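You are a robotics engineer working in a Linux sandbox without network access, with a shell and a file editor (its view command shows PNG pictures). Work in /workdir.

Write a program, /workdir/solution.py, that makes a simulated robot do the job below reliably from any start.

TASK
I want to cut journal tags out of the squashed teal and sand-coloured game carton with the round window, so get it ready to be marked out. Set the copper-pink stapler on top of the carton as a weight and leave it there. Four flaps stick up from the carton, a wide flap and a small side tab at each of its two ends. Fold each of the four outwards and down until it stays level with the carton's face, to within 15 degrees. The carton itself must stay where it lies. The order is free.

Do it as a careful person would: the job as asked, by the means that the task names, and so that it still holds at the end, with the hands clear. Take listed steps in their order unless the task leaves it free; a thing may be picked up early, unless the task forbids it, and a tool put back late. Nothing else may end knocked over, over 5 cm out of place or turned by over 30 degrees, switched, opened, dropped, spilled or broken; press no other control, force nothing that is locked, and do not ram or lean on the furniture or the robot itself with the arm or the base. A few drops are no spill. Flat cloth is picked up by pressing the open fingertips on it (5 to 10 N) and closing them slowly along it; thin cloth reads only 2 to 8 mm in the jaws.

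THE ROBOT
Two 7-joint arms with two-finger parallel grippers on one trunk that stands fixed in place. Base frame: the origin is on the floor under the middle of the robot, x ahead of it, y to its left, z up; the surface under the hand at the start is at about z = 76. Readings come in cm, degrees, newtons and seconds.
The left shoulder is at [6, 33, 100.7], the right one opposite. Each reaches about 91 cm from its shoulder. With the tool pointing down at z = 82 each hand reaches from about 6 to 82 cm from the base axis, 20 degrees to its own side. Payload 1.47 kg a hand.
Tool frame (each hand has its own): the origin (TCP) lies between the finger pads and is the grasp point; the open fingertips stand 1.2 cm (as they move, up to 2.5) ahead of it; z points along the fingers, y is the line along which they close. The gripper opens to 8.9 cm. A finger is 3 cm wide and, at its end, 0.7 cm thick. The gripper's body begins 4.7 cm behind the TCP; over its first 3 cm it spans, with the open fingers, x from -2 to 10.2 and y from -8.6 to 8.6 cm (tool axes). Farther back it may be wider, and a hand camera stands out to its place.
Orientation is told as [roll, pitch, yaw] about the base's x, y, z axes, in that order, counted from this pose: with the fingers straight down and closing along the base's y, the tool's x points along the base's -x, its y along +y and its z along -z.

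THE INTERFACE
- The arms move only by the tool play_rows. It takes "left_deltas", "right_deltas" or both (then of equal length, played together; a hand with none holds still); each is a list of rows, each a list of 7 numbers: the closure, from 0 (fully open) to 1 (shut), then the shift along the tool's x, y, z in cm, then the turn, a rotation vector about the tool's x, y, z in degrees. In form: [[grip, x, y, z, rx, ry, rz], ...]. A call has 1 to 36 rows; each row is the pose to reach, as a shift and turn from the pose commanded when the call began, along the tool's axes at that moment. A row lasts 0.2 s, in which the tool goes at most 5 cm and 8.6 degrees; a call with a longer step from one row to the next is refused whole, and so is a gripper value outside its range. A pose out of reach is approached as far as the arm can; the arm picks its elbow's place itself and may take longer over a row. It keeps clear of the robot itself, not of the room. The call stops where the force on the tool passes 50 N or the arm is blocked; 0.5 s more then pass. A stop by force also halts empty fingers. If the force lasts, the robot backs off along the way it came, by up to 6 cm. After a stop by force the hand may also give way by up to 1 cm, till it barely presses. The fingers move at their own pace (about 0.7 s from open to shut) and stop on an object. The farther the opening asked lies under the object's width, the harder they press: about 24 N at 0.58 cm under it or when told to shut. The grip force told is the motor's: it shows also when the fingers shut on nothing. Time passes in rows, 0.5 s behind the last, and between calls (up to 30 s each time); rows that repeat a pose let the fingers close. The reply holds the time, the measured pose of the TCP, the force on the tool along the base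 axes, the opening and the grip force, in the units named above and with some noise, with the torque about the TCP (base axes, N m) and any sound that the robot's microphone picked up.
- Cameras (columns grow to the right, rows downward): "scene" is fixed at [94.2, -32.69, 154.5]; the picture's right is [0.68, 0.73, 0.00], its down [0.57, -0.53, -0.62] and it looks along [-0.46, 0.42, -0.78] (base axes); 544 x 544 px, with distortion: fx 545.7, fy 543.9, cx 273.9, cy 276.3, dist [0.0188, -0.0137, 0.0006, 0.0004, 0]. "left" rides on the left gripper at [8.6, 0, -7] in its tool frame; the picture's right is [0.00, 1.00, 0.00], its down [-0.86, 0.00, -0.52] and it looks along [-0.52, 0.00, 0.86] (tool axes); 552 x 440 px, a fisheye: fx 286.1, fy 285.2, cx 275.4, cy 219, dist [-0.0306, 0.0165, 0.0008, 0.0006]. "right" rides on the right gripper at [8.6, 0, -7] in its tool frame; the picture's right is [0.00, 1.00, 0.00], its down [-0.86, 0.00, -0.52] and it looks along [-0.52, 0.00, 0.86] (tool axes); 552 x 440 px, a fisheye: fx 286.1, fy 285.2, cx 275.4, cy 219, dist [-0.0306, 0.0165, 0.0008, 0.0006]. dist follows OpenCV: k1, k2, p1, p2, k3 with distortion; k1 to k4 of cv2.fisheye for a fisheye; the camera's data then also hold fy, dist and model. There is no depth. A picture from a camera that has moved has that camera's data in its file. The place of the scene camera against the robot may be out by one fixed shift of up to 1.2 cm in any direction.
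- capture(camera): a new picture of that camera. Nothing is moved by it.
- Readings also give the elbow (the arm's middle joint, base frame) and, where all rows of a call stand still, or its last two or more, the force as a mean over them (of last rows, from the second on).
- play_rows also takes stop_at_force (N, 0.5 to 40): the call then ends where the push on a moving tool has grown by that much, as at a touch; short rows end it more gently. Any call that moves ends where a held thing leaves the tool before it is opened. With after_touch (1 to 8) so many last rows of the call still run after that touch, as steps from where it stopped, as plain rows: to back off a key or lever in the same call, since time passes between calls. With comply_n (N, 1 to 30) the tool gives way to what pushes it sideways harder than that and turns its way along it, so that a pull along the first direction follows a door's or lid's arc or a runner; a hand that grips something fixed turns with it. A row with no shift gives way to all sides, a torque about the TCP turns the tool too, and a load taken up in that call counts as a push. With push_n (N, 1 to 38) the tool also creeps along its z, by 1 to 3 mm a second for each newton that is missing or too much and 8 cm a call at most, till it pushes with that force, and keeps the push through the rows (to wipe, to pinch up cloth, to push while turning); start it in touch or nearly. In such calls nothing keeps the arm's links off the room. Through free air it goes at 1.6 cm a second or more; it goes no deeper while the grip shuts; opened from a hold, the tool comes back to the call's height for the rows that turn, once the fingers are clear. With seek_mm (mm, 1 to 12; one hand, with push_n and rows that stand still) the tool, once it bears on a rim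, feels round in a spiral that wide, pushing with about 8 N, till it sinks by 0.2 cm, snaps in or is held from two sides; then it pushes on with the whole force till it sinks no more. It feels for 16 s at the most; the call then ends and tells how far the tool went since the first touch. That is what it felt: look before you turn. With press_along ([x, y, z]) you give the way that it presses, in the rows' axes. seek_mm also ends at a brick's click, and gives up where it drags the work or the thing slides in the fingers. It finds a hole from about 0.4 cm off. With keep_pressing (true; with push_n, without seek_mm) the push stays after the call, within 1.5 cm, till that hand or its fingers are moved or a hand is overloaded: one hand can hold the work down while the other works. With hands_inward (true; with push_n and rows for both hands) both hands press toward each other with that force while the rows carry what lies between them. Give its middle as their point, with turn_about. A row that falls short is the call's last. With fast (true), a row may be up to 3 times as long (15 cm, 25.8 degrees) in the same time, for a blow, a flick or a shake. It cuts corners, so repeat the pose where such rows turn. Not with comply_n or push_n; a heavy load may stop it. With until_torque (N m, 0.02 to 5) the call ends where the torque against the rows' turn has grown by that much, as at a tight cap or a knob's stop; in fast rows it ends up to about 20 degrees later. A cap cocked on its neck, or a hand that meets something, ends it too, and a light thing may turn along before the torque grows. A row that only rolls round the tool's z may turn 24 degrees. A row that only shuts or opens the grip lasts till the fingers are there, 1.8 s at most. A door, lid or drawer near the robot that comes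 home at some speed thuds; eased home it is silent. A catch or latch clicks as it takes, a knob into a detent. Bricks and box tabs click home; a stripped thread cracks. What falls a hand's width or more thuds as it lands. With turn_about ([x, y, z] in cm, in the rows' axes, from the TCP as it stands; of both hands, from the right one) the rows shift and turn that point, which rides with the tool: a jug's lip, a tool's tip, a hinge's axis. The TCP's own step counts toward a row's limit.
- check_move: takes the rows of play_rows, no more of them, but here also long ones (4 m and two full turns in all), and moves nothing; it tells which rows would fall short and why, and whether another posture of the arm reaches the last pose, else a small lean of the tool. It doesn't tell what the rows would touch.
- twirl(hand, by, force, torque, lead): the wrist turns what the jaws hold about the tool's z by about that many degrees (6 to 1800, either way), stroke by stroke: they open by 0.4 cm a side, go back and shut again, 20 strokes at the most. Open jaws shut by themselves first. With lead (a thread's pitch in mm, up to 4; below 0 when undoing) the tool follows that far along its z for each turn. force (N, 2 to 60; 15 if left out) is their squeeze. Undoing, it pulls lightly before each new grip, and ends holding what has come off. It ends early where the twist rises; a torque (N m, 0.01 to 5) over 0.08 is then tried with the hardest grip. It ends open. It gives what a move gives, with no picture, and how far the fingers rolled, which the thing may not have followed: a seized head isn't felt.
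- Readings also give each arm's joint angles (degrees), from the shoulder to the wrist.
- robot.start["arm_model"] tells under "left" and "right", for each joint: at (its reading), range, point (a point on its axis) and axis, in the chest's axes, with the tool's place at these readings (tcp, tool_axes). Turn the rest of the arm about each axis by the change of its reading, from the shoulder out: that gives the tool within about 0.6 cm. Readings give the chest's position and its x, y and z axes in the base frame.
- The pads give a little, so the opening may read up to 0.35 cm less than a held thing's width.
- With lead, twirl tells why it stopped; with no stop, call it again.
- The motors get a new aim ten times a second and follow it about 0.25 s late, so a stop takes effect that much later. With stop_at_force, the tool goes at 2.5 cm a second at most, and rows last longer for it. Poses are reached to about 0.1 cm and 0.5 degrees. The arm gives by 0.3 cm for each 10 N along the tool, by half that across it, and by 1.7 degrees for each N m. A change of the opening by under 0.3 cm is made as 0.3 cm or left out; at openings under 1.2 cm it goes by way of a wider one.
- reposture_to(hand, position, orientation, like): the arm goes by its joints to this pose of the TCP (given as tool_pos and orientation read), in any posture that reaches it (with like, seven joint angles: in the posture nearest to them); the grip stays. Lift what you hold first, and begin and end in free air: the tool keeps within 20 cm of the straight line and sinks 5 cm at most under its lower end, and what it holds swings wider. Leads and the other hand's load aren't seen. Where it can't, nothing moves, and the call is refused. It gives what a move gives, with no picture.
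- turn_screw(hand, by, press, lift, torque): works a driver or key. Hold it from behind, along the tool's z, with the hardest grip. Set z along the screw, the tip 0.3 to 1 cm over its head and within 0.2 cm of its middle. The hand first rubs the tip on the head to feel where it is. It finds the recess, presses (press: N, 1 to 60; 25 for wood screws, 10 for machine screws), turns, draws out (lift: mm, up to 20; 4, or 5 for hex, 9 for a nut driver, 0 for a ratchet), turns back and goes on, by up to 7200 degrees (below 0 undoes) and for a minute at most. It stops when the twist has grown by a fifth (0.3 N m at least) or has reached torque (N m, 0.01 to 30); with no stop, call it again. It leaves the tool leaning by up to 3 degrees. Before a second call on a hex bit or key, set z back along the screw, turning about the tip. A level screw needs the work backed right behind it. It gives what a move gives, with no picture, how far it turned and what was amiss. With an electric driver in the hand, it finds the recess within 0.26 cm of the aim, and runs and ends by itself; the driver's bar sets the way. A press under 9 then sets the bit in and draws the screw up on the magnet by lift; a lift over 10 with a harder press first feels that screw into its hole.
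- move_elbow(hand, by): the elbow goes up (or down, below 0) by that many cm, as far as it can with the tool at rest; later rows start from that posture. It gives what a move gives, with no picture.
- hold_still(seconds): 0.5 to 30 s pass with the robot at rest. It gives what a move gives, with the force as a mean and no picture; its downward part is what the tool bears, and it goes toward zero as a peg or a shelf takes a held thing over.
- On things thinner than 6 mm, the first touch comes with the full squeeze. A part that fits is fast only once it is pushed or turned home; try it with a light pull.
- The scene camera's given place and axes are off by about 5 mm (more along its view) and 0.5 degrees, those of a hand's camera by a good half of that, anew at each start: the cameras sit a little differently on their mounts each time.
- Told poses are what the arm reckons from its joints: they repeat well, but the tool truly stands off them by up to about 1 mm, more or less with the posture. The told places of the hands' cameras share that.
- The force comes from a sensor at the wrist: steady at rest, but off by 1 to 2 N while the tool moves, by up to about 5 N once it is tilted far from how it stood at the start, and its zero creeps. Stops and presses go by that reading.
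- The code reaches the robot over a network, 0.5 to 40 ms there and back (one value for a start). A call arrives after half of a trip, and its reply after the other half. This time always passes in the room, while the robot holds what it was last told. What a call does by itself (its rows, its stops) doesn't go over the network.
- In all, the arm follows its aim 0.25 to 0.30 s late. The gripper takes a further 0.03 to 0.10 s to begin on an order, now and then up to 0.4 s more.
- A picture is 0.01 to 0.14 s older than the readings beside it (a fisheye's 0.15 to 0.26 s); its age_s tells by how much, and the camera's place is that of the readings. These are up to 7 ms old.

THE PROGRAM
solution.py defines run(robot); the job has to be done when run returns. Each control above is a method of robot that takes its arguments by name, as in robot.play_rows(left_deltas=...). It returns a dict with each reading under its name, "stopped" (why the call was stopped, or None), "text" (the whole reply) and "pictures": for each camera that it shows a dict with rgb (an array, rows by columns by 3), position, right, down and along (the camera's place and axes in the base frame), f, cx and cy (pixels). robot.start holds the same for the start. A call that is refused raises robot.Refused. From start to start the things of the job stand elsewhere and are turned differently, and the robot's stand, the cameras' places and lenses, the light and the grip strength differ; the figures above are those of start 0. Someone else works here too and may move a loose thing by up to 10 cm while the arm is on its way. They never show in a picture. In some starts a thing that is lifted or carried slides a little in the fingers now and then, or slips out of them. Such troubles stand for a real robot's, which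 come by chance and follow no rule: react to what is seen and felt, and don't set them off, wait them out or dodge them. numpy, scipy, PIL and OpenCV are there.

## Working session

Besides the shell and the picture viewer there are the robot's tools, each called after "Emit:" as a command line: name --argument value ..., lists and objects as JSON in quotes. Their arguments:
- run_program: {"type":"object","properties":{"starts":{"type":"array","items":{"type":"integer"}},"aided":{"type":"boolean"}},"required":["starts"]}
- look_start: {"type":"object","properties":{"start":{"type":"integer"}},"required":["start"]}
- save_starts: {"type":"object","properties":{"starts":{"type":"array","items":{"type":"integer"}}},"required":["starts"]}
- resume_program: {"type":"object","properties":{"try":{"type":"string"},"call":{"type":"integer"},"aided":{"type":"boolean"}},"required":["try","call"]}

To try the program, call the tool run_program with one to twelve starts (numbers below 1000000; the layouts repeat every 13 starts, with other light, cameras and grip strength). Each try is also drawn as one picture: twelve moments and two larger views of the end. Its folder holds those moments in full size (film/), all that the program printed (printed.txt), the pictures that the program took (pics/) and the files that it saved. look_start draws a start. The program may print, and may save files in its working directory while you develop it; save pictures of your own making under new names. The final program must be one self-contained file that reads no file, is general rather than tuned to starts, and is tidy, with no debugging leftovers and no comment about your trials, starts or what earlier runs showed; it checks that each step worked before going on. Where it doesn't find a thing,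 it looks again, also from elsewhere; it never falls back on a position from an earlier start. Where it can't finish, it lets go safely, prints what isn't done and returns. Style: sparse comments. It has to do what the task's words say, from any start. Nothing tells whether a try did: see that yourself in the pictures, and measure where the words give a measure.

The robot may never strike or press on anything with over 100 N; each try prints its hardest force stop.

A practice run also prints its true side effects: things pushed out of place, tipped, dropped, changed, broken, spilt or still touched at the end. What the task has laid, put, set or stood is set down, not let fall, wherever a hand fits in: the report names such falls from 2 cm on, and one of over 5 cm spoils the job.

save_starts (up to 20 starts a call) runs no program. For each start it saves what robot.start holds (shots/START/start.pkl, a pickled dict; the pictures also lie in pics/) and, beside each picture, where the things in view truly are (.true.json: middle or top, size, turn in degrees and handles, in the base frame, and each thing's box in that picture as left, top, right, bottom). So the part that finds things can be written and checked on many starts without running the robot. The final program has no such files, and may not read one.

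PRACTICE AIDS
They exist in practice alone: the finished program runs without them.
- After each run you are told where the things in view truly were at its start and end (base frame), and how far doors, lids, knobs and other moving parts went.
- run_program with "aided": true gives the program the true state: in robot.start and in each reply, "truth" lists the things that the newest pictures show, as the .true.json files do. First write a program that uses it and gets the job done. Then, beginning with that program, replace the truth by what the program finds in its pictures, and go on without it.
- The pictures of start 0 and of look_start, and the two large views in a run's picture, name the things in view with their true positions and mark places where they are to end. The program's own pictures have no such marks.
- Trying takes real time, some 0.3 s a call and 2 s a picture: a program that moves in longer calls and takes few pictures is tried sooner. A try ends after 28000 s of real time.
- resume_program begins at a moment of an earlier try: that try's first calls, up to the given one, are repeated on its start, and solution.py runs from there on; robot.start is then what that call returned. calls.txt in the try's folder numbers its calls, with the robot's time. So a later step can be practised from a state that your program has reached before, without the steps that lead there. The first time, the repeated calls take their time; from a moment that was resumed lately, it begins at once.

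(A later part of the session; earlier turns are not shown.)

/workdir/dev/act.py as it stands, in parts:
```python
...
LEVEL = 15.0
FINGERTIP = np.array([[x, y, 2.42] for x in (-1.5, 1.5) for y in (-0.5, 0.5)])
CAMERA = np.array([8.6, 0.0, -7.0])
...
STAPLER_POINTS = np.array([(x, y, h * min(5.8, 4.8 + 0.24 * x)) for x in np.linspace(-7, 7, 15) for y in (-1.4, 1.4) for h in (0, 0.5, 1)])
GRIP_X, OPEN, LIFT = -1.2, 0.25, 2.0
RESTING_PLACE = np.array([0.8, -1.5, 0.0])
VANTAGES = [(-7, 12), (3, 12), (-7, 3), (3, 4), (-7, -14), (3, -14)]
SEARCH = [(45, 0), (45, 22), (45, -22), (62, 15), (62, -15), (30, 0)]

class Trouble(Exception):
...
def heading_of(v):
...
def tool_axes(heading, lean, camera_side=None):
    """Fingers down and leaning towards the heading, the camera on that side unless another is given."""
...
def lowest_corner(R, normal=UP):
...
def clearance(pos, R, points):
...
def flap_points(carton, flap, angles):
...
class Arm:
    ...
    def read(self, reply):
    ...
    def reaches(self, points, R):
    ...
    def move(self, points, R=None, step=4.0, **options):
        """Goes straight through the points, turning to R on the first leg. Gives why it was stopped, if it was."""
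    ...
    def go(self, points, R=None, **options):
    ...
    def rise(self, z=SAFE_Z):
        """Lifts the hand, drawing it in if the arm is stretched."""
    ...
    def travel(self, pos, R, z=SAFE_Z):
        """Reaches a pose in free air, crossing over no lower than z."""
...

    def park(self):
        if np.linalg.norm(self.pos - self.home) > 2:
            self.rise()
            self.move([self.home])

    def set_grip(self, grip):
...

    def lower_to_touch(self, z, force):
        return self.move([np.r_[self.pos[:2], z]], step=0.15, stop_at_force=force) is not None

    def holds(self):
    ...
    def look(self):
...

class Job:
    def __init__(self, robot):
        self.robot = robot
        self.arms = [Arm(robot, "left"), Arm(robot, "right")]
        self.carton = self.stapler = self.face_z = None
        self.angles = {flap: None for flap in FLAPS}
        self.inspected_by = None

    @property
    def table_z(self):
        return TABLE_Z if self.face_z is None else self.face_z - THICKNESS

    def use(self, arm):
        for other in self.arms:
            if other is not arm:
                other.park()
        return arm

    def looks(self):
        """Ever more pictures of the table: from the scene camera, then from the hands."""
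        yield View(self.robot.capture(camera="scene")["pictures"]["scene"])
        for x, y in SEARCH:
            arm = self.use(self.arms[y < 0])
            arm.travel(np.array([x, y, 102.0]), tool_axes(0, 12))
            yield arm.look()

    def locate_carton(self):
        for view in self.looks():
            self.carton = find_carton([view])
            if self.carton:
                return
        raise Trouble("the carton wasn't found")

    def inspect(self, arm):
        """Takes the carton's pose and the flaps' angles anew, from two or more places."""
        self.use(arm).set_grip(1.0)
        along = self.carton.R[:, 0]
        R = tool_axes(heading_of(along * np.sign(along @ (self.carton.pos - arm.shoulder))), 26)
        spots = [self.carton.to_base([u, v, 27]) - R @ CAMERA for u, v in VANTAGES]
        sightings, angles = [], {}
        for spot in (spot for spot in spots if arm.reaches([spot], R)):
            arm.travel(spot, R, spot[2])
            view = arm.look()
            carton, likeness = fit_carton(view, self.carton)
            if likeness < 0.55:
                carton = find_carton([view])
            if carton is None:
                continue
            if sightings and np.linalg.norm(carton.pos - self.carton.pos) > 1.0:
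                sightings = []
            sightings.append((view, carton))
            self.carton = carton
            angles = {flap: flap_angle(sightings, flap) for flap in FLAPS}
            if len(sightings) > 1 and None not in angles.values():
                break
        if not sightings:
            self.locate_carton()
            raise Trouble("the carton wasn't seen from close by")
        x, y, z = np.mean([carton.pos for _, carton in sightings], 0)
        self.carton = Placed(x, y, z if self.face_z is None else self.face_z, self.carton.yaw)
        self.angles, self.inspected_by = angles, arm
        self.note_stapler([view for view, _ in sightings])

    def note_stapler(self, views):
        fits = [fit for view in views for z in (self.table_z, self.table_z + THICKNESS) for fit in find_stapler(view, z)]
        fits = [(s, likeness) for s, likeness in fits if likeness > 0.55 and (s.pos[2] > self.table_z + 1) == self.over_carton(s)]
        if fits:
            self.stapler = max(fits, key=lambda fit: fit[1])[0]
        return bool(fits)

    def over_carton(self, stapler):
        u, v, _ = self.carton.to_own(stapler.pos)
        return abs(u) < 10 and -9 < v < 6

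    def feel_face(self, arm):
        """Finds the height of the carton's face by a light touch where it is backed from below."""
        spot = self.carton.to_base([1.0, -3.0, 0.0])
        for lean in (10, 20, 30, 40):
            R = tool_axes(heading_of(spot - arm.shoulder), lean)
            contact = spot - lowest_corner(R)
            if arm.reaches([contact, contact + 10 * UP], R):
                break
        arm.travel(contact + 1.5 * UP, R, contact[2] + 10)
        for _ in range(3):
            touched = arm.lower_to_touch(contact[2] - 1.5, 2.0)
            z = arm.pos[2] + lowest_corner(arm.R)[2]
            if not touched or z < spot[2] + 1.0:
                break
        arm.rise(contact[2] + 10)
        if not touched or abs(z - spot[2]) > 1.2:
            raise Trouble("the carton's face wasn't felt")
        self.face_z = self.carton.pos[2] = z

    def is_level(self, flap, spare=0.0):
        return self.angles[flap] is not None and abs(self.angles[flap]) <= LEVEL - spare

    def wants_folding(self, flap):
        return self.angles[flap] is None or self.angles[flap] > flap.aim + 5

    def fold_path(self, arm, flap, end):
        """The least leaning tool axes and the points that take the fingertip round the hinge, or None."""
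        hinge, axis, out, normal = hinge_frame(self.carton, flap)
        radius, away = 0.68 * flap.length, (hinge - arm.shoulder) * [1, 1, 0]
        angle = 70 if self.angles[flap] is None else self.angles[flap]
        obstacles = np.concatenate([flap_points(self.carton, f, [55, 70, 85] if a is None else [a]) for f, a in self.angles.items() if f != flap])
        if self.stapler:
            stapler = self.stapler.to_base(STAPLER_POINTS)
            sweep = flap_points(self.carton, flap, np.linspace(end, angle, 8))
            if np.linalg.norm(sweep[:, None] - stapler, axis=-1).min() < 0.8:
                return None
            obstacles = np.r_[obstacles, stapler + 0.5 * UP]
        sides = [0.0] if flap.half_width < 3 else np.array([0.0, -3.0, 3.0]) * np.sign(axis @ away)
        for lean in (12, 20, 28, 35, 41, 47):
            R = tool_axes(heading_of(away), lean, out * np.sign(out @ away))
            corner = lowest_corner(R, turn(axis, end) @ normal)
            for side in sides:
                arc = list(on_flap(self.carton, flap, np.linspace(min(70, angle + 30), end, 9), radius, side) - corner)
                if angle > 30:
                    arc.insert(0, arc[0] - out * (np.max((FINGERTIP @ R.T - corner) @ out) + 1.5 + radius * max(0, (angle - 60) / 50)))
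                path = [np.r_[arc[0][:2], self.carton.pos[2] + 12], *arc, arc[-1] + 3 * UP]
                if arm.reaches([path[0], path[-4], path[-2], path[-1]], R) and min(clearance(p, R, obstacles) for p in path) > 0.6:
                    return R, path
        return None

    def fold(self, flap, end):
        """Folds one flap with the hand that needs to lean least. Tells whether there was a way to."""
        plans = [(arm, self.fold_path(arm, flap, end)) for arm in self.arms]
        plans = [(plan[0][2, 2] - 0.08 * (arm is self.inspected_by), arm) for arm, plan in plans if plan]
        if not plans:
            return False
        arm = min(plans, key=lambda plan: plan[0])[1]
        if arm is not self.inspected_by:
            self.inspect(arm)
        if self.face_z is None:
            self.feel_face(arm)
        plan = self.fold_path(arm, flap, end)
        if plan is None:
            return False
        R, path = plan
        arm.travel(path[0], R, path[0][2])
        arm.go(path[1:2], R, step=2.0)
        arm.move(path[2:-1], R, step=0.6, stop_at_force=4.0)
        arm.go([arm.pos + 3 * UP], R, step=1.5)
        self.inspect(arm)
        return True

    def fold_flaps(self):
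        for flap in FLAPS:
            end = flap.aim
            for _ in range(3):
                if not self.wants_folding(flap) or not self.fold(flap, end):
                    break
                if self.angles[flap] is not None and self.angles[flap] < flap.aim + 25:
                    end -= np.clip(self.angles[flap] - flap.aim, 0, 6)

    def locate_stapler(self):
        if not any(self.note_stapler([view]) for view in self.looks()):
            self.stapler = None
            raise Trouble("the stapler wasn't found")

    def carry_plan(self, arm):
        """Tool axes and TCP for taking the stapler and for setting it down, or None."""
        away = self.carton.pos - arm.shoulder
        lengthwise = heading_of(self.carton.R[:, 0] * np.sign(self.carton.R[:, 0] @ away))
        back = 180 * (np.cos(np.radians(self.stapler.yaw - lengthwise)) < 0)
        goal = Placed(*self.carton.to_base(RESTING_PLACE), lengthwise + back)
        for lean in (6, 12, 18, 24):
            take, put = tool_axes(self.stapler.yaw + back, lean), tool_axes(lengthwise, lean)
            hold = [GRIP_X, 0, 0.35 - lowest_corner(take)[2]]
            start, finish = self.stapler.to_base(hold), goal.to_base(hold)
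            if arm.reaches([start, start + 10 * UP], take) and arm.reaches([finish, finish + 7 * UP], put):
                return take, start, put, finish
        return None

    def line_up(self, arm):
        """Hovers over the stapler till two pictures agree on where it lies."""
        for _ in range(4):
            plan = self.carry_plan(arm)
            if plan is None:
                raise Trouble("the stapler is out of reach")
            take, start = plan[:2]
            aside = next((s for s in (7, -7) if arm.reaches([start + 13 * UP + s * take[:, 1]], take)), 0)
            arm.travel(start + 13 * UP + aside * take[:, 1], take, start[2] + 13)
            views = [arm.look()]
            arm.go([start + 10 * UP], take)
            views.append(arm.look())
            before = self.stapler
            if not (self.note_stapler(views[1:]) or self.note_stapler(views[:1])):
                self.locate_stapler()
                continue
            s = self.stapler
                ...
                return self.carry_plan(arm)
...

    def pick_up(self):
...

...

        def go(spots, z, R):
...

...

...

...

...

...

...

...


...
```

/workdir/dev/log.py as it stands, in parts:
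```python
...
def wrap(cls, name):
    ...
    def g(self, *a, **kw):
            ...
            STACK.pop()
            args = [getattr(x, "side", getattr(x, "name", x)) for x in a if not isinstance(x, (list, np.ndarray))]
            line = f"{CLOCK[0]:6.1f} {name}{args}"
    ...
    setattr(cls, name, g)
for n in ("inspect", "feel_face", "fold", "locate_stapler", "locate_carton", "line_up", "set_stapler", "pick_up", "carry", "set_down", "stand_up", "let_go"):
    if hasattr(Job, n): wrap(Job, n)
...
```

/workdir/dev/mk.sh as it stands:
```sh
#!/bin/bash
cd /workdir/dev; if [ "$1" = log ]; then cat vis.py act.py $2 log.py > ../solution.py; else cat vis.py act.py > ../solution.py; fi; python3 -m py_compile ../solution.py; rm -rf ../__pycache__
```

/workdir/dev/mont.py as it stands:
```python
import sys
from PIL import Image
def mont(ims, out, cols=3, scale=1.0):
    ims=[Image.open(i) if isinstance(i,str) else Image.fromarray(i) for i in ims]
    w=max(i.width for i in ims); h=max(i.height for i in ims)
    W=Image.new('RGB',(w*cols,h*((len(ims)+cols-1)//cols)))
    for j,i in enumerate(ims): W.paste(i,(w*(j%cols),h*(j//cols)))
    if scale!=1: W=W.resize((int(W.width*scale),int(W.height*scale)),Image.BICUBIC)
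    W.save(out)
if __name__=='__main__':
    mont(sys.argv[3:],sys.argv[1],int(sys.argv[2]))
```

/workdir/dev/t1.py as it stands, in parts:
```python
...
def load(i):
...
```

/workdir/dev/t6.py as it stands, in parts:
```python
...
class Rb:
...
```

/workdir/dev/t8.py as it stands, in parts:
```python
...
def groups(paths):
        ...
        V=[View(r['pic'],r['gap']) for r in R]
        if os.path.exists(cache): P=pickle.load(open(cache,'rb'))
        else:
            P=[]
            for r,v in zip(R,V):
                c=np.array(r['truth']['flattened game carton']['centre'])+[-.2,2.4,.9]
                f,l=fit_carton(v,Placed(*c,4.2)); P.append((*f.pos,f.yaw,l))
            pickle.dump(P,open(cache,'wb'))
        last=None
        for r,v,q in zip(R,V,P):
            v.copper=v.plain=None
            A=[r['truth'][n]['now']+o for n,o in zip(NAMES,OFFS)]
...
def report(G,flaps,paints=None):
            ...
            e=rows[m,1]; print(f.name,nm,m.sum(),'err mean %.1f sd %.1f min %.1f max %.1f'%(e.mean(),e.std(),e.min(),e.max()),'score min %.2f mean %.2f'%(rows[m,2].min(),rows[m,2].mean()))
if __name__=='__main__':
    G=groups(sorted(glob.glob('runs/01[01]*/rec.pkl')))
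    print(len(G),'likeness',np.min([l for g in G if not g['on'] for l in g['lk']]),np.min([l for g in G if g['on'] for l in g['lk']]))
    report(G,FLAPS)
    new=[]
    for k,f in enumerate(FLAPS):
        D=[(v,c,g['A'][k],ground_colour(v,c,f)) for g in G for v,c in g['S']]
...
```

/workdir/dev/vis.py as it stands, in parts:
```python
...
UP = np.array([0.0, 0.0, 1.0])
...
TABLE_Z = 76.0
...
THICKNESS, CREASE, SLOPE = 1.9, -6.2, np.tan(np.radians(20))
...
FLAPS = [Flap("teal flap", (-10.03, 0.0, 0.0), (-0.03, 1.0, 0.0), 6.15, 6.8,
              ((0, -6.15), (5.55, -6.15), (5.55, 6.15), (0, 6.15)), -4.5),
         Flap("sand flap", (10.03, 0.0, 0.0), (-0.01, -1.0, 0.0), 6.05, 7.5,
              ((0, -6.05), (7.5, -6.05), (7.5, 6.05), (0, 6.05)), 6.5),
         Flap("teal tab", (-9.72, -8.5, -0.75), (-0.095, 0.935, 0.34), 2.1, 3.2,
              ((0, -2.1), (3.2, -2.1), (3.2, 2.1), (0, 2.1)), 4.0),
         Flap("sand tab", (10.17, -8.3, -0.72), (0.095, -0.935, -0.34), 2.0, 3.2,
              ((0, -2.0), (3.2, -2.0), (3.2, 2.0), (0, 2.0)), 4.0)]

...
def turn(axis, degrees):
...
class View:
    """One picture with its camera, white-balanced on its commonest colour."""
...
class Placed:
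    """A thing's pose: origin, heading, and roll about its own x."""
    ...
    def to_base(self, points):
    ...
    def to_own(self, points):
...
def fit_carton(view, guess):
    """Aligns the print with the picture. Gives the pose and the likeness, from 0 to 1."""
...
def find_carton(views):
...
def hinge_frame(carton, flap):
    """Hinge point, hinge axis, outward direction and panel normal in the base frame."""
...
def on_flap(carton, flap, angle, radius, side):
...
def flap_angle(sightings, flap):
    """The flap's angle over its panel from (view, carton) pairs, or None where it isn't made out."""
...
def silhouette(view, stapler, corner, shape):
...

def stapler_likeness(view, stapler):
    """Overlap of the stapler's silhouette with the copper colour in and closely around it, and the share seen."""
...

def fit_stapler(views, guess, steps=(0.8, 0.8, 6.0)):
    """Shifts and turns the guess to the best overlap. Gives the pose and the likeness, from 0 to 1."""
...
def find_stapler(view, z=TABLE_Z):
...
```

View /workdir/v/m.png

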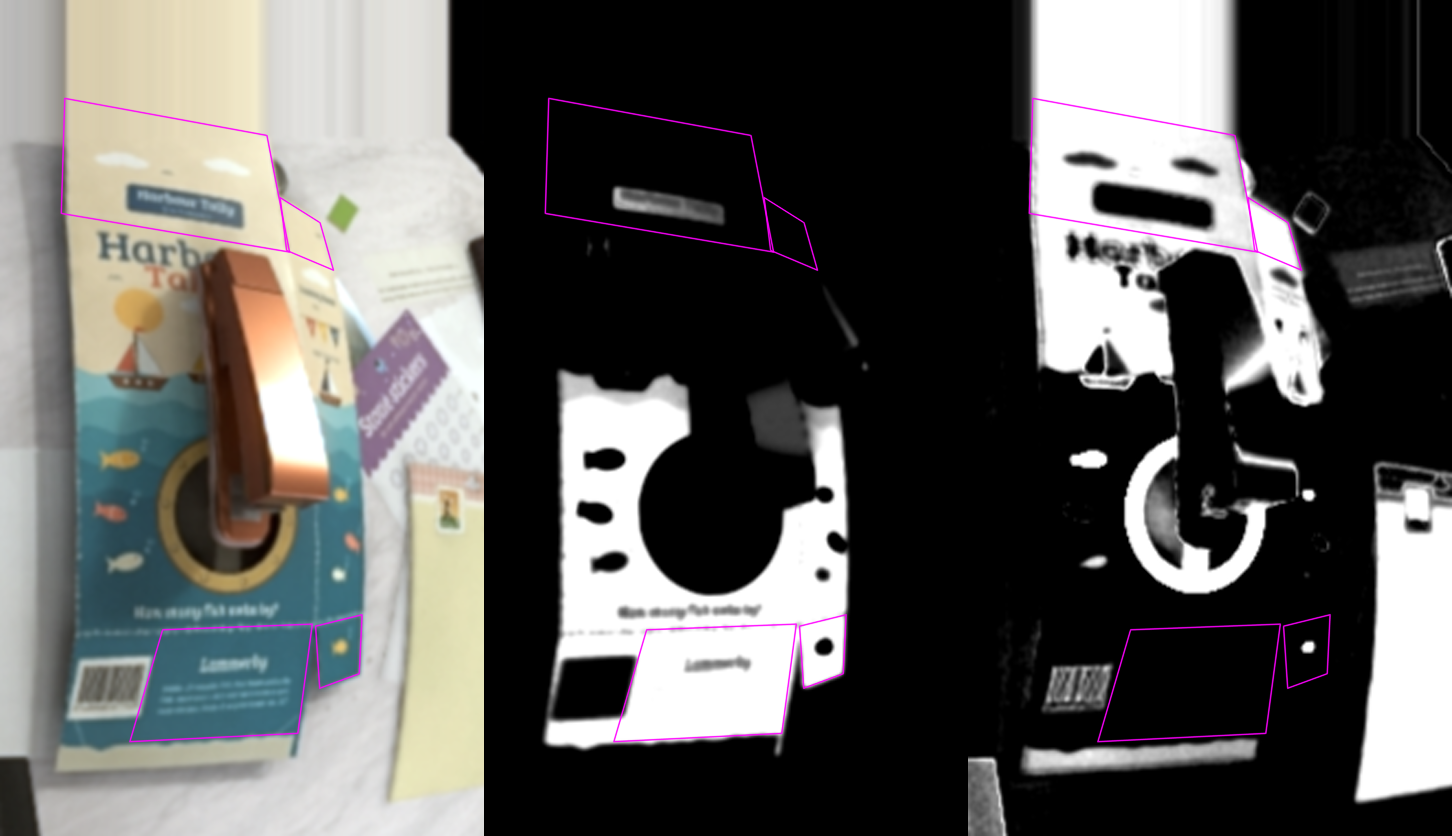

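```bash
cd /workdir/dev; python3 - <<'EOF'
s=open('vis.py').read()
s=s.replace('''def stapler_likeness(view, stapler):''','''def mask_out(view, stapler):
    margin = int(0.6 * view.f[0] / np.linalg.norm(stapler.pos - view.pos))
    drawn = cv2.dilate(silhouette(view, stapler, 0, view.open.shape), np.ones((2 * margin + 1,) * 2, np.uint8))
    view.open = view.open * (drawn == 0)


def stapler_likeness(view, stapler):''')
s=s.replace("((0, -6.15), (5.55, -6.15), (5.55, 6.15), (0, 6.15))","((0, -6.1), (5.68, -5.9), (5.3, 3.56), (0, 2.23))")
s=s.replace("((0, -6.05), (7.5, -6.05), (7.5, 6.05), (0, 6.05))","((0, -6.45), (7.4, -6.05), (7.48, 5.6), (0, 6.15))")
s=s.replace("((0, -2.1), (3.2, -2.1), (3.2, 2.1), (0, 2.1))","((0, -2.33), (3.07, -1.22), (3.07, 2.7), (0, 2.38))")
s=s.replace("((0, -2.0), (3.2, -2.0), (3.2, 2.0), (0, 2.0))","((0, -2.6), (3.57, -1.98), (3.09, 1.68), (0, 1.94))")
open('vis.py','w').write(s)
s=open('t8.py').read()
s=s.replace('''        if os.path.exists(cache)''','''        for r,v in zip(R,V):
            t=r['truth']['rose-gold stapler']; v.sl=None
            if t['centre'][2]>78.5:
                fits=find_stapler(v,77.9)
                if fits:
                    mask_out(v,fits[0][0]); v.sl=(round(float(fits[0][1]),2),(fits[0][0].pos[:2]-t['centre'][:2]).round(1).tolist(),round((fits[0][0].yaw-t['yaw']+180)%360-180))
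        if os.path.exists(cache)''')
s=s[:s.index("if __name__")]+'''if __name__=='__main__':
    G=groups(sorted(glob.glob(sys.argv[1]+'/rec.pkl')))
    for g in G:
        if g['on']: print(g['run'],np.round(g['lk'],2),[v.sl for v,c in g['S']])
    report(G,FLAPS)
'''
open('t8.py','w').write(s)
EOF
rm /tmp/cache_*; time python3 t8.py 'runs/01[01]*'
```

```text
010_start1 [0.94 0.93 0.94] [(0.72, [0.1, -0.6], -1), (0.74, [-0.2, -0.4], 2), (0.9, [0.1, -0.2], -1)]
010_start2 [0.94 0.94 0.94] [(0.85, [0.6, -0.5], -2), (0.84, [0.3, -0.5], 1), (0.92, [0.6, -0.3], 1)]
010_start4 [0.94 0.93] [(0.83, [0.0, -0.3], -2), (0.82, [-0.2, -0.4], 2)]
011_start16 [0.94 0.93 0.94] [(0.76, [0.1, -0.1], 0), (0.79, [-0.1, 0.1], 2), (0.87, [0.1, 0.0], 0)]
011_start18 [0.94 0.94] [(0.81, [-0.2, 0.2], -1), (0.81, [-0.1, 0.1], 2)]
011_start19 [0.94 0.94] [(0.86, [0.4, -0.2], 0), (0.87, [0.1, -0.4], 0)]
011_start20 [0.94 0.93 0.94] [(0.74, [0.5, -0.3], 0), (0.75, [0.2, -0.1], 3), (0.88, [0.4, 0.0], 0)]
011_start21 [0.94 0.93] [(0.83, [0.6, -0.3], -2), (0.82, [0.3, -0.4], 0)]
011_start22 [0.94 0.93] [(0.88, [0.5, -0.5], 0), (0.86, [0.2, -0.6], 0)]
011_start23 [0.93 0.93] [(0.7, [-0.2, -0.4], -1), (0.73, [-0.5, -0.4], 2)]
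011_start24 [0.94 0.93 0.94] [(0.63, [-0.0, -0.3], 0), (0.74, [-0.1, 0.0], 2), (0.87, [0.1, -0.0], 0)]
011_start25 [0.93 0.93 0.94 0.88] [(0.79, [0.4, -0.6], 0), (0.84, [-0.0, -0.5], 1), (0.91, [0.4, -0.0], 0), (0.94, [-0.0, -0.2], 0)]
011_start26 [0.94 0.93 0.94] [(0.7, [0.2, -0.8], 0), (0.61, [-0.0, -0.7], 4), (0.87, [0.0, -0.5], 1)]
teal flap standing 13 err mean 0.1 sd 0.3 min 0.0 max 1.0 score min 0.42 mean 0.48
teal flap folded 65 err mean 1.5 sd 0.7 min -0.5 max 2.8 score min 0.45 mean 0.50
teal flap stapler on 13 err mean 2.2 sd 0.6 min 0.7 max 2.8 score min 0.34 mean 0.45
sand flap standing 26 err mean -0.7 sd 0.4 min -1.0 max 0.0 score min 0.41 mean 0.48
sand flap folded 52 err mean 0.8 sd 2.4 min -11.2 max 6.6 score min 0.19 mean 0.43
sand flap stapler on 13 err mean 0.7 sd 1.1 min -1.2 max 2.9 score min 0.24 mean 0.37
teal tab standing 39 err mean 1.7 sd 0.5 min 1.0 max 2.0 score min 0.51 mean 0.56
teal tab folded 39 err mean -0.5 sd 0.6 min -2.2 max 0.7 score min 0.56 mean 0.67
teal tab stapler on 13 err mean 0.2 sd 0.8 min -1.1 max 1.7 score min 0.56 mean 0.66
sand tab standing 62 err mean -0.5 sd 0.5 min -1.0 max 0.0 score min 0.36 mean 0.50
sand tab folded 16 err mean 3.0 sd 1.4 min 0.5 max 5.5 score min 0.29 mean 0.39
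sand tab stapler on 13 err mean 2.4 sd 1.1 min -0.3 max 3.7 score min 0.28 mean 0.36
real	0m45.140s
user	0m56.087s
sys	0m1.570s
```

```bash
cd /workdir/dev; cat > t10.py <<'EOF'
from t1 import *
import glob
for p in sorted(glob.glob('runs/01[01]*/rec.pkl')):
    r=[r for r in pickle.load(open(p,'rb')) if r['tag']=='pick_up'][0]
    v=View(r['pic'],r['gap']); t=r['truth']['rose-gold stapler']; s=Placed(*t['centre'][:2],76,t['yaw'])
    print(p[5:16],np.round(stapler_likeness(v,s),2),[round(float(stapler_likeness(v,Placed(*s.to_base(d),s.yaw))[0]),2) for d in ([-4,0,0],[-2,0,0],[2,0,0],[4,0,0],[0,.4,0],[0,1,0])])
EOF
python3 t10.py
```

```text
010_start1/ [0.85 0.71] [0.57, 0.69, 0.76, 0.69, 0.83, 0.58]
010_start2/ [0.87 0.89] [0.66, 0.75, 0.66, 0.52, 0.7, 0.54]
010_start4/ [0.83 0.94] [0.67, 0.76, 0.59, 0.48, 0.7, 0.54]
011_start16 [0.79 0.78] [0.51, 0.63, 0.77, 0.71, 0.81, 0.54]
011_start18 [0.8  0.94] [0.63, 0.75, 0.59, 0.51, 0.79, 0.54]
011_start19 [0.81 0.93] [0.66, 0.74, 0.59, 0.48, 0.81, 0.61]
011_start20 [0.86 0.77] [0.55, 0.69, 0.78, 0.71, 0.65, 0.5]
011_start21 [0.9  0.92] [0.67, 0.76, 0.67, 0.52, 0.74, 0.55]
011_start22 [0.84 0.94] [0.66, 0.75, 0.6, 0.48, 0.79, 0.59]
011_start23 [0.77 0.77] [0.51, 0.62, 0.76, 0.72, 0.82, 0.54]
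011_start24 [0.92 0.71] [0.6, 0.73, 0.8, 0.72, 0.69, 0.5]
011_start25 [0.8  0.76] [0.57, 0.69, 0.68, 0.61, 0.67, 0.55]
011_start26 [0.69 0.72] [0.48, 0.56, 0.65, 0.63, 0.9, 0.64]
```

```bash
cd /workdir/dev; cat > t10.py <<'EOF'
from t1 import *
import glob
for p in sorted(glob.glob('runs/01[01]*/rec.pkl')):
    r=[r for r in pickle.load(open(p,'rb')) if r['tag']=='pick_up'][0]
    v=View(r['pic'],r['gap']); t=r['truth']['rose-gold stapler']; s=Placed(*t['centre'][:2],76,t['yaw'])
    o=[]
    for d in ([0,0,0],[-3,0,0],[3,0,0]):
        f,l=fit_stapler([v],Placed(*s.to_base(d),s.yaw)); o.append((s.to_own(f.pos)[:2].round(1).tolist(),round(float(l),2)))
    print(p[5:16],o)
EOF
python3 t10.py
```

```text
010_start1/ [([0.1, 0.1], 0.9), ([0.1, 0.2], 0.9), ([3.0, -0.0], 0.0)]
010_start2/ [([0.1, -0.1], 0.89), ([-1.4, -0.1], 0.81), ([0.1, -0.1], 0.89)]
010_start4/ [([-0.3, -0.0], 0.87), ([-2.2, -0.1], 0.77), ([-0.3, 0.0], 0.87)]
011_start16 [([0.4, 0.2], 0.91), ([0.3, 0.2], 0.91), ([0.3, 0.2], 0.91)]
011_start18 [([-0.3, 0.2], 0.9), ([-2.2, 0.2], 0.77), ([-0.3, 0.2], 0.9)]
011_start19 [([0.0, 0.2], 0.83), ([-2.0, 0.1], 0.76), ([0.0, 0.2], 0.83)]
011_start20 [([-0.1, -0.2], 0.92), ([-0.1, -0.2], 0.93), ([-0.1, -0.2], 0.92)]
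011_start21 [([0.1, 0.0], 0.91), ([-1.4, -0.0], 0.82), ([0.1, 0.0], 0.91)]
011_start22 [([0.0, 0.0], 0.85), ([-2.2, 0.1], 0.76), ([-0.0, 0.1], 0.85)]
011_start23 [([0.5, 0.3], 0.93), ([0.5, 0.2], 0.94), ([0.5, 0.2], 0.94)]
011_start24 [([0.1, -0.1], 0.94), ([0.1, -0.0], 0.94), ([3.0, -0.0], 0.0)]
011_start25 [([-0.2, 0.0], 0.83), ([-0.2, -0.1], 0.83), ([-0.2, -0.1], 0.83)]
011_start26 [([0.3, 0.5], 0.92), ([0.3, 0.5], 0.92), ([3.0, -0.0], 0.0)]
```

```bash
cd /workdir/dev; cp act.py act_v1.py; python3 - <<'EOF'
s=open('act.py').read()
s=s.replace('''RESTING_PLACE = np.array([0.8, -1.5, 0.0])
VANTAGES = [(-7, 12), (3, 12), (-7, 3), (3, 4), (-7, -14), (3, -14)]
''','''# Places in the carton's frame. The stapler rests over the part of the face that is backed from below.
RESTING_PLACE, KERB, LANE, CLEAR_OF_FLAPS = (0.6, -2.0), 11.0, 16.0, 27.0
VANTAGES = [(-3, 12), (3, 9), (-7, 6), (-2, 1), (-7, -6), (-2, -14)]
''')
s=s.replace('''    def lower_to_touch(self, z, force):
        return self.move([np.r_[self.pos[:2], z]], step=0.15, stop_at_force=force) is not None
''','''    def touch_down(self, z):
        """Sinks to a light touch, expected at z; an early one is tried again. Tells whether there was one."""
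        for _ in range(3):
            if not self.move([np.r_[self.pos[:2], z - 1.5]], step=0.15, stop_at_force=2.2):
                return False
            if self.pos[2] < z + 0.7:
                break
        return True
''')
s=s[:s.index("class Job:")]+'''class Job:
    def __init__(self, robot):
        self.robot = robot
        self.arms = [Arm(robot, "left"), Arm(robot, "right")]
        self.carton = self.stapler = self.face_z = None
        self.angles = {flap: None for flap in FLAPS}

    @property
    def table_z(self):
        return TABLE_Z if self.face_z is None else self.face_z - THICKNESS

    def use(self, arm):
        for other in self.arms:
            if other is not arm:
                other.park()
        return arm

    def looks(self):
        """Ever more pictures of the table: from the scene camera, then from the hands."""
        yield View(self.robot.capture(camera="scene")["pictures"]["scene"])
        for x, y in SEARCH:
            arm = self.use(self.arms[y < 0])
            arm.travel(np.array([x, y, 102.0]), tool_axes(0, 12))
            yield arm.look()

    def locate_carton(self):
        self.carton = next(filter(None, (find_carton([view]) for view in self.looks())), None)
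        if self.carton is None:
            raise Trouble("the carton wasn't found")

    def locate_stapler(self):
        self.stapler = None
        return any(self.note_stapler([view]) for view in self.looks())

    def note_stapler(self, views):
        fits = [fit for view in views for z in (self.table_z, self.table_z + THICKNESS) for fit in find_stapler(view, z)]
        fits = [(s, likeness) for s, likeness in fits if likeness > 0.55 and (s.pos[2] > self.table_z + 1) == self.over_carton(s.pos)]
        if fits:
            self.stapler = max(fits, key=lambda fit: fit[1])[0]
        return bool(fits)

    def over_carton(self, point):
        u, v, _ = self.carton.to_own(point)
        return abs(u) < 10 and -9 < v < 7

    def lengthwise(self, arm):
        along = self.carton.R[:, 0]
        return heading_of(along * np.sign(along @ (self.carton.pos - arm.shoulder)))

    def vantages(self, arm):
        R = tool_axes(self.lengthwise(arm), 26)
        spots = [self.carton.to_base([u, v, 27]) - R @ CAMERA for u, v in VANTAGES]
        return [(spot, R) for spot in spots if arm.reaches([spot], R)]

    def inspect(self):
        """Takes the carton's pose and the flaps' angles anew, from two or more places."""
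        if self.carton is None:
            self.locate_carton()
        arm = self.use(self.arms[len(self.vantages(self.arms[0])) < 3])
        arm.set_grip(1.0)
        sightings, self.angles = [], {flap: None for flap in FLAPS}
        for spot, R in self.vantages(arm):
            arm.travel(spot, R, spot[2])
            view = arm.look()
            if self.note_stapler([view]):
                mask_out(view, self.stapler)
            carton, likeness = fit_carton(view, self.carton)
            if likeness < 0.7:
                carton = find_carton([view])
            if carton is None:
                continue
            if np.linalg.norm(carton.pos[:2] - self.carton.pos[:2]) > 1.0:
                sightings = []
            sightings.append((view, carton))
            self.carton = carton
            self.angles = {flap: flap_angle(sightings, flap) for flap in FLAPS}
            if len(sightings) > 1 and None not in self.angles.values():
                break
        if not sightings:
            self.carton = None
            raise Trouble("the carton wasn't seen from close by")
        x, y, z = np.mean([carton.pos for _, carton in sightings], 0)
        self.carton = Placed(x, y, self.face_z or z, self.carton.yaw)

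    def feel_face(self, arm):
        """Finds the height of the carton's face by a light touch."""
        spot = self.carton.to_base([1.0, -3.0, 0.0])
        for lean in (10, 20, 30, 40):
            R = tool_axes(heading_of(spot - arm.shoulder), lean)
            contact = spot - lowest_corner(R)
            if arm.reaches([contact, contact + 10 * UP], R):
                break
        arm.travel(contact + 1.8 * UP, R, contact[2] + 10)
        touched = arm.touch_down(contact[2])
        z = arm.pos[2] + lowest_corner(arm.R)[2]
        arm.rise(contact[2] + 10)
        if not touched:
            raise Trouble("the carton's face wasn't felt")
        self.face_z = self.carton.pos[2] = z

    def fold_path(self, arm, flap, end):
        """The least leaning tool axes and the points that take the fingertip round the hinge, or None."""
        hinge, axis, out, normal = hinge_frame(self.carton, flap)
        radius, away = 0.68 * flap.length, (hinge - arm.shoulder) * [1, 1, 0]
        angle = 70 if self.angles[flap] is None else self.angles[flap]
        obstacles = np.concatenate([flap_points(self.carton, f, [55, 70, 85] if a is None else [a])
                                    for f, a in self.angles.items() if f != flap])
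        if self.stapler:
            stapler = self.stapler.to_base(STAPLER_POINTS)
            sweep = flap_points(self.carton, flap, np.linspace(end, angle, 8))
            if np.linalg.norm(sweep[:, None] - stapler, axis=-1).min() < 0.8:
                return None
            obstacles = np.r_[obstacles, stapler + 0.5 * UP]
        sides = [0.0] if flap.half_width < 3 else np.array([0.0, -3.0, 3.0]) * np.sign(axis @ away)
        for lean in (12, 20, 28, 35, 41, 47):
            R = tool_axes(heading_of(away), lean, out * np.sign(out @ away))
            corner = lowest_corner(R, turn(axis, end) @ normal)
            for side in sides:
                arc = list(on_flap(self.carton, flap, np.linspace(min(70, angle + 30), end, 9), radius, side) - corner)
                if angle > 30:
                    behind = np.max((FINGERTIP @ R.T - corner) @ out) + 1.5 + radius * max(0, (angle - 60) / 50)
                    arc.insert(0, arc[0] - behind * out)
                path = [np.r_[arc[0][:2], self.carton.pos[2] + 12], *arc, arc[-1] + 3 * UP]
                if arm.reaches([path[0], path[-4], path[-2], path[-1]], R) and min(clearance(p, R, obstacles) for p in path) > 0.6:
                    return R, path
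        return None

    def fold(self, flap, end):
        """Folds one flap with the hand that needs to lean least. Tells whether there was a way to."""
        plans = [(arm, self.fold_path(arm, flap, end)) for arm in self.arms]
        plans = [(plan[0][2, 2] + 0.08 * arm.parked(), arm, *plan) for arm, plan in plans if plan]
        if not plans:
            return False
        _, arm, R, path = min(plans, key=lambda plan: plan[0])
        self.use(arm).set_grip(1.0)
        arm.travel(path[0], R, path[0][2])
        arm.go(path[1:2], R, step=2.0)
        arm.move(path[2:-1], R, step=0.6, stop_at_force=4.0)
        arm.go([arm.pos + 3 * UP], R, step=1.5)
        return True

    def fold_flaps(self):
        for flap in FLAPS:
            end = flap.aim
            for _ in range(3):
                angle = self.angles[flap]
                if angle is not None and angle <= flap.aim + 5:
                    break
                if angle is not None and angle < flap.aim + 25:
                    end = max(flap.aim - 7, end - 0.7 * (angle - flap.aim))
                if not self.fold(flap, end):
                    break
                self.inspect()

    def carry_path(self, arm, heading, lean, onto_carton):
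        """The hand's poses from taking the stapler to setting it down: low, and in over the side that has no flap."""
        take = tool_axes(heading, lean)
        put = tool_axes(self.lengthwise(arm), lean) if onto_carton else take
        grip = np.array([GRIP_X, 0, 0.35 - lowest_corner(take)[2]])
        start = self.stapler.to_base(grip)
        u, v, z = self.carton.to_own(start)
        low, high = grip[2] - THICKNESS + LIFT, grip[2] + LIFT + 0.3
        outside = np.sign(u) * max(abs(u), CLEAR_OF_FLAPS)
        if abs(u) < 12 and -12 < v < 9:
            way = [(u, v, high, take)]
        else:
            way = [(u, v, low, take)] + ([(outside, v, low, take), (outside, LANE, low, take)] if v < 9 else [(u, max(v, LANE), low, take)])
        way.append((*way[-1][:3], put))
        if not onto_carton:
            end = np.sign(u) * CLEAR_OF_FLAPS, LANE
            way += [(*end, way[-1][2], put), (*end, low - LIFT, put)]
        else:
            end = np.add(RESTING_PLACE, (self.carton.R.T @ put[:, 0] / np.cos(np.radians(lean)))[:2] * (self.stapler.R[:, 0] @ take[:, 0] > 0 or -1) * GRIP_X)
            if way[-1][2] == low:
                way += [(end[0], KERB, low, put), (end[0], KERB, high, put)]
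            way += [(*end, high, put), (*end, grip[2], put)]
        return [(start, take)] + [(self.carton.to_base(spot), R) for *spot, R in way]

    def carry_plan(self, arms):
        """A hand and its poses that bring the stapler onto the carton or, failing that, to a better place for it."""
        for onto_carton in (True, False):
            for arm in arms:
                heading = self.stapler.yaw + 180 * (np.cos(np.radians(self.stapler.yaw - self.lengthwise(arm))) < 0)
                for flip, lean in [(0, 6), (0, 12), (0, 18), (0, 24)] if onto_carton else [(0, 3), (180, 3), (0, 15), (180, 15)]:
                    path = self.carry_path(arm, heading + flip, lean, onto_carton)
                    if all(arm.reaches([pos], R) for pos, R in path + [(pos + 10 * UP, R) for pos, R in (path[0], path[-1])]):
                        return arm, path
        raise Trouble("the stapler is out of reach")

    def line_up(self, arm):
        """Hovers over the stapler till two pictures agree on where it lies."""
        for _ in range(4):
            start, take = self.carry_plan([arm])[1][0]
            aside = next((s for s in (7, -7) if arm.reaches([start + 13 * UP + s * take[:, 1]], take)), 0)
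            arm.travel(start + 13 * UP + aside * take[:, 1], take, start[2] + 13)
            views = [arm.look()]
            arm.go([start + 10 * UP], take)
            views.append(arm.look())
            before = self.stapler
            if not (self.note_stapler(views[1:]) or self.note_stapler(views[:1])):
                break
            fits = [fit_stapler(views, Placed(*self.stapler.pos, self.stapler.yaw + flip)) for flip in (0, 180)]
            self.stapler, likeness = max(fits, key=lambda fit: fit[1])
            if likeness > 0.7 and np.linalg.norm(self.stapler.pos - before.pos) < 2.5:
                return
        raise Trouble("the stapler couldn't be made out from close by")

    def pick_up(self, arm, start, take):
        arm.travel(start + 7 * UP, take, start[2] + 7)
        arm.go([start], take, step=0.5, stop_at_force=5.0)
        stapler, likeness = fit_stapler([arm.look()], self.stapler)
        if likeness < 0.55 or np.linalg.norm(stapler.pos - self.stapler.pos) > 1.3:
            raise Trouble("the stapler isn't between the fingers")
        arm.set_grip(1.0)
        if not arm.holds():
            raise Trouble("the stapler wasn't gripped")

    def carry(self, arm, poses, unloaded):
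        """Goes through the poses in short hops, making sure after each that the hand still bears the stapler."""
        sag = 0.0
        for pos, R in poses:
            if np.linalg.norm(pos - arm.pos) < 0.5 and np.abs(R - arm.R).max() < 0.03:
                continue
            for hop in np.linspace(arm.pos - sag * UP, pos, int(np.linalg.norm(pos - arm.pos) / 4) + 2)[1:]:
                arm.go([hop + sag * UP], R, step=1.5)
                if not arm.holds():
                    raise Trouble("the stapler slipped out")
                if arm.force[2] > unloaded - 1.0:
                    # The carton's overhanging side can't take the stapler, so it is lifted again there.
                    if sag or not self.over_carton(arm.pos):
                        raise Trouble("the stapler slid down in the fingers")
                    sag = LIFT
                    arm.go([hop + sag * UP], R, step=1.5)

    def let_go(self, arm, z=None):
        """Sets down what the hand holds, if anything, and lifts the hand clear."""
        if arm.holds():
            arm.touch_down(z or self.table_z + 3)
        if arm.gap > 0.5:
            arm.set_grip(min(arm.grip, OPEN))
        arm.rise()

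    def move_stapler(self):
        if not self.locate_stapler():
            raise Trouble("the stapler wasn't found")
        arm = self.use(self.carry_plan(self.arms)[0])
        arm.rise()
        arm.set_grip(OPEN)
        self.line_up(arm)
        path = self.carry_plan([arm])[1]
        self.pick_up(arm, *path[0])
        self.stapler = None
        self.carry(arm, path[1:-1], self.unloaded)
        self.let_go(arm, path[-1][0][2])

    def stapler_rests(self):
        if self.stapler is None:
            return False
        ends = self.carton.to_own(self.stapler.to_base([[-7, 0, 0], [7, 0, 0]]))
        return np.abs(ends[:, 0]).max() < 10 and np.abs(ends[:, 1] - RESTING_PLACE[1]).max() < 3.5

    def undone(self):
        return ([f"the {flap.name} isn't level" for flap, angle in self.angles.items() if angle is None or abs(angle) > LEVEL]
                + ([] if self.carton and self.stapler_rests() else ["the stapler isn't on the carton"]))

    def do(self):
        pictures = self.robot.start["pictures"]
        views = [View(pictures["scene"])] + [View(pictures[arm.side], arm.gap) for arm in self.arms]
        self.carton = find_carton(views)
        if self.carton:
            self.note_stapler(views)
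        for _ in range(8):
            try:
                self.inspect()
                if self.stapler is None:
                    self.locate_stapler()
                if self.face_z is None:
                    self.feel_face(next(arm for arm in self.arms if not arm.parked()))
                self.fold_flaps()
                if not self.undone():
                    break
                if not self.stapler_rests():
                    self.move_stapler()
            except (Trouble, self.robot.Refused) as trouble:
                print(f"Setback: {trouble}")
                for arm in self.arms:
                    self.let_go(arm)
        for arm in self.arms:
            arm.park()
        for point in self.undone():
            print(f"Not done: {point}")


def run(robot):
    Job(robot).do()
'''
s=s.replace('''    def park(self):
        if np.linalg.norm(self.pos - self.home) > 2:
''','''    def parked(self):
        return np.linalg.norm(self.pos - self.home) < 2

    def park(self):
        if not self.parked():
''')
# tidy the awkward bits
s=s.replace('''            end = np.add(RESTING_PLACE, (self.carton.R.T @ put[:, 0] / np.cos(np.radians(lean)))[:2] * (self.stapler.R[:, 0] @ take[:, 0] > 0 or -1) * GRIP_X)
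''','''            jaws = np.sign(self.stapler.R[:, 0] @ take[:, 0]) * np.sign(self.carton.R[:, 0] @ put[:, 0])
            end = RESTING_PLACE[0] + jaws * GRIP_X, RESTING_PLACE[1]
''')
s=s.replace('''            raise Trouble("the stapler isn't between the fingers")
        arm.set_grip(1.0)
        if not arm.holds():
            raise Trouble("the stapler wasn't gripped")
''','''            raise Trouble("the stapler isn't between the fingers")
        unloaded = arm.force[2]
        arm.set_grip(1.0)
        if not arm.holds():
            raise Trouble("the stapler wasn't gripped")
        return unloaded
''')
s=s.replace('''        self.pick_up(arm, *path[0])
''','''        unloaded = self.pick_up(arm, *path[0])
''').replace("path[1:-1], self.unloaded","path[1:-1], unloaded")
s=s.replace('''    def pick_up(self, arm, start, take):
''','''    def pick_up(self, arm, start, take):
        """Grips the stapler. Gives the upward force on the empty hand."""
''')
s=s.replace("u, v, z = self.carton.to_own(start)","u, v, _ = self.carton.to_own(start)")
s=s.replace("self.feel_face(next(arm for arm in self.arms if not arm.parked()))","self.feel_face()")
s=s.replace('''    def feel_face(self, arm):
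        """Finds the height of the carton's face by a light touch."""
''','''    def feel_face(self):
        """Finds the height of the carton's face by a light touch."""
        arm = self.main_arm()
''')
s=s.replace('''        arm = self.use(self.arms[len(self.vantages(self.arms[0])) < 3])
        arm.set_grip(1.0)
''','''        arm = self.main_arm()
''')
s=s.replace('''    def inspect(self):
''','''    def main_arm(self):
        arm = self.use(self.arms[len(self.vantages(self.arms[0])) < 3])
        arm.set_grip(1.0)
        return arm

    def inspect(self):
''')
open('act.py','w').write(s)
s=open('log.py').read()
s=s.replace('"set_stapler"','"move_stapler"').replace("if not isinstance(x, (list, np.ndarray))]","if not isinstance(x, (list, np.ndarray))][:2]")
open('log.py','w').write(s)
EOF
./mk.sh log; cat > t11.py <<'EOF'
from t6 import *
import collections,time
j=Job(Rb(16)); rng=np.random.default_rng(0)
for cx,cy in [(72.2,1.2),(67.2,1.2),(67.2,-3.8),(67.2,6.2),(72.2,-3.8)]:
    j.carton=Placed(cx,cy,77.9,4.3); j.face_z=77.9; C=collections.Counter(); t=time.time()
    print((cx,cy),'vantages',[len(j.vantages(a)) for a in j.arms])
    for i in range(60):
        j.stapler=Placed(rng.uniform(15,cx-20),rng.uniform(-20,32),76,rng.uniform(0,360))
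        try:
            a,p=j.carry_plan(j.arms); k=(a.side,'direct' if p[-1][0][2]>80.3 else 'stage')
            if k[1]=='stage':
                j.stapler=Placed(*p[-1][0][:2],76,j.stapler.yaw); a,p=j.carry_plan(j.arms); k+=(a.side,bool(p[-1][0][2]>80.3))
        except Trouble: k='none'; print(j.stapler.pos,j.stapler.yaw)
        C[k]+=1
    print(C,round(time.time()-t))
EOF
python3 t11.py
```

```text
(72.2, 1.2) vantages [6, 6]
[15.37030966 -1.0175998  76.        ] 28.306813379630356
Counter({('right', 'stage', 'left', True): 24, ('left', 'direct'): 23, ('left', 'stage', 'left', True): 12, 'none': 1}) 5
(67.2, 1.2) vantages [6, 6]
[ 31.85459822 -15.37534671  76.        ] 353.49936952561427
[ 33.39893833 -19.6667381   76.        ] 278.1537124411399
[ 17.36872555 -16.34303481  76.        ] 312.78754596503495
[ 15.77322506 -11.50485926  76.        ] 318.0307441080823
[17.37366913 -7.18688961 76.        ] 206.7760973152555
Counter({('right', 'direct'): 25, ('left', 'direct'): 21, ('right', 'stage', 'left', True): 7, 'none': 5, ('left', 'stage', 'left', True): 2}) 3
(67.2, -3.8) vantages [6, 6]
[ 18.05180904 -19.74523042  76.        ] 116.2514893190322
[ 19.60466711 -19.28563135  76.        ] 156.20084076597533
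[19.9038978  -9.63619673 76.        ] 155.61538716465577
Counter({('right', 'direct'): 31, ('left', 'direct'): 20, ('right', 'stage', 'left', True): 5, 'none': 3, ('left', 'stage', 'left', True): 1}) 2
(67.2, 6.2) vantages [6, 6]
[24.8695324  -7.96862622 76.        ] 234.27588051482337
[ 18.92525153 -16.02517091  76.        ] 192.32316849734664
[26.46018027 -8.41484535 76.        ] 101.45811828050128
[ 28.82573632 -12.88810119  76.        ] 238.92614615843178
[20.95133327 -7.4210455  76.        ] 263.54883001315835
[ 19.8045667  -15.45285389  76.        ] 265.3803004101914
[19.94123704 -8.26581456 76.        ] 163.26860004753664
Counter({('right', 'stage', 'left', True): 17, ('left', 'direct'): 16, ('right', 'direct'): 16, 'none': 7, ('left', 'stage', 'left', True): 4}) 4
(72.2, -3.8) vantages [5, 6]
[ 15.52299797 -14.1891136   76.        ] 58.034814158394596
[ 28.15681089 -19.38069361  76.        ] 334.7667085189242
[ 22.8948098  -13.23633434  76.        ] 45.15527831513508
Counter({('right', 'direct'): 33, ('left', 'direct'): 11, ('right', 'stage', 'right', True): 7, 'none': 3, ('left', 'stage', 'left', True): 2, ('right', 'stage', 'left', True): 2, ('left', 'stage', 'right', True): 2}) 5
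```

```bash
cd /workdir/dev; python3 - <<'EOF'
s=open('act.py').read()
a=s.index("        outside = np.sign(u) * max"); b=s.index("        return [(start, take)] +")
s=s[:a]+'''        corner = np.sign(u) * CLEAR_OF_FLAPS, LANE
        if abs(u) < 12 and -12 < v < 9:
            way = [(u, v, high, take)]
        elif abs(u) > CLEAR_OF_FLAPS:
            way = [(u, v, low, take), (*corner, low, take)]
        elif v < 9:
            way = [(u, v, low, take), (corner[0], v, low, take), (*corner, low, take)]
        else:
            way = [(u, v, low, take), (u, max(v, LANE), low, take)]
        way.append((*way[-1][:3], put))
        if onto_carton:
            jaws = np.sign(self.stapler.R[:, 0] @ take[:, 0]) * np.sign(self.carton.R[:, 0] @ put[:, 0])
            u, v = RESTING_PLACE[0] + jaws * GRIP_X, RESTING_PLACE[1]
            if way[-1][2] == low:
                way += [(u, KERB, low, put), (u, KERB, high, put)]
            way += [(u, v, high, put), (u, v, grip[2], put)]
        else:
            way += [(*corner, way[-1][2], put), (*corner, low - LIFT, put)]
'''+s[b:]
open('act.py','w').write(s)
EOF
./mk.sh log; python3 t11.py
```

```text
(72.2, 1.2) vantages [6, 6]
Counter({('left', 'direct'): 36, ('right', 'stage', 'left', True): 17, ('left', 'stage', 'left', True): 7}) 4
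(67.2, 1.2) vantages [6, 6]
Counter({('left', 'direct'): 40, ('right', 'direct'): 16, ('right', 'stage', 'left', True): 3, ('left', 'stage', 'left', True): 1}) 1
(67.2, -3.8) vantages [6, 6]
Counter({('left', 'direct'): 40, ('right', 'direct'): 18, ('right', 'stage', 'left', True): 2}) 2
(67.2, 6.2) vantages [6, 6]
Counter({('left', 'direct'): 36, ('right', 'stage', 'left', True): 11, ('right', 'direct'): 10, ('left', 'stage', 'left', True): 3}) 2
(72.2, -3.8) vantages [5, 6]
Counter({('right', 'direct'): 31, ('left', 'direct'): 16, ('right', 'stage', 'right', True): 5, ('left', 'stage', 'right', True): 4, ('right', 'stage', 'left', True): 2, ('left', 'stage', 'left', True): 2}) 4
```

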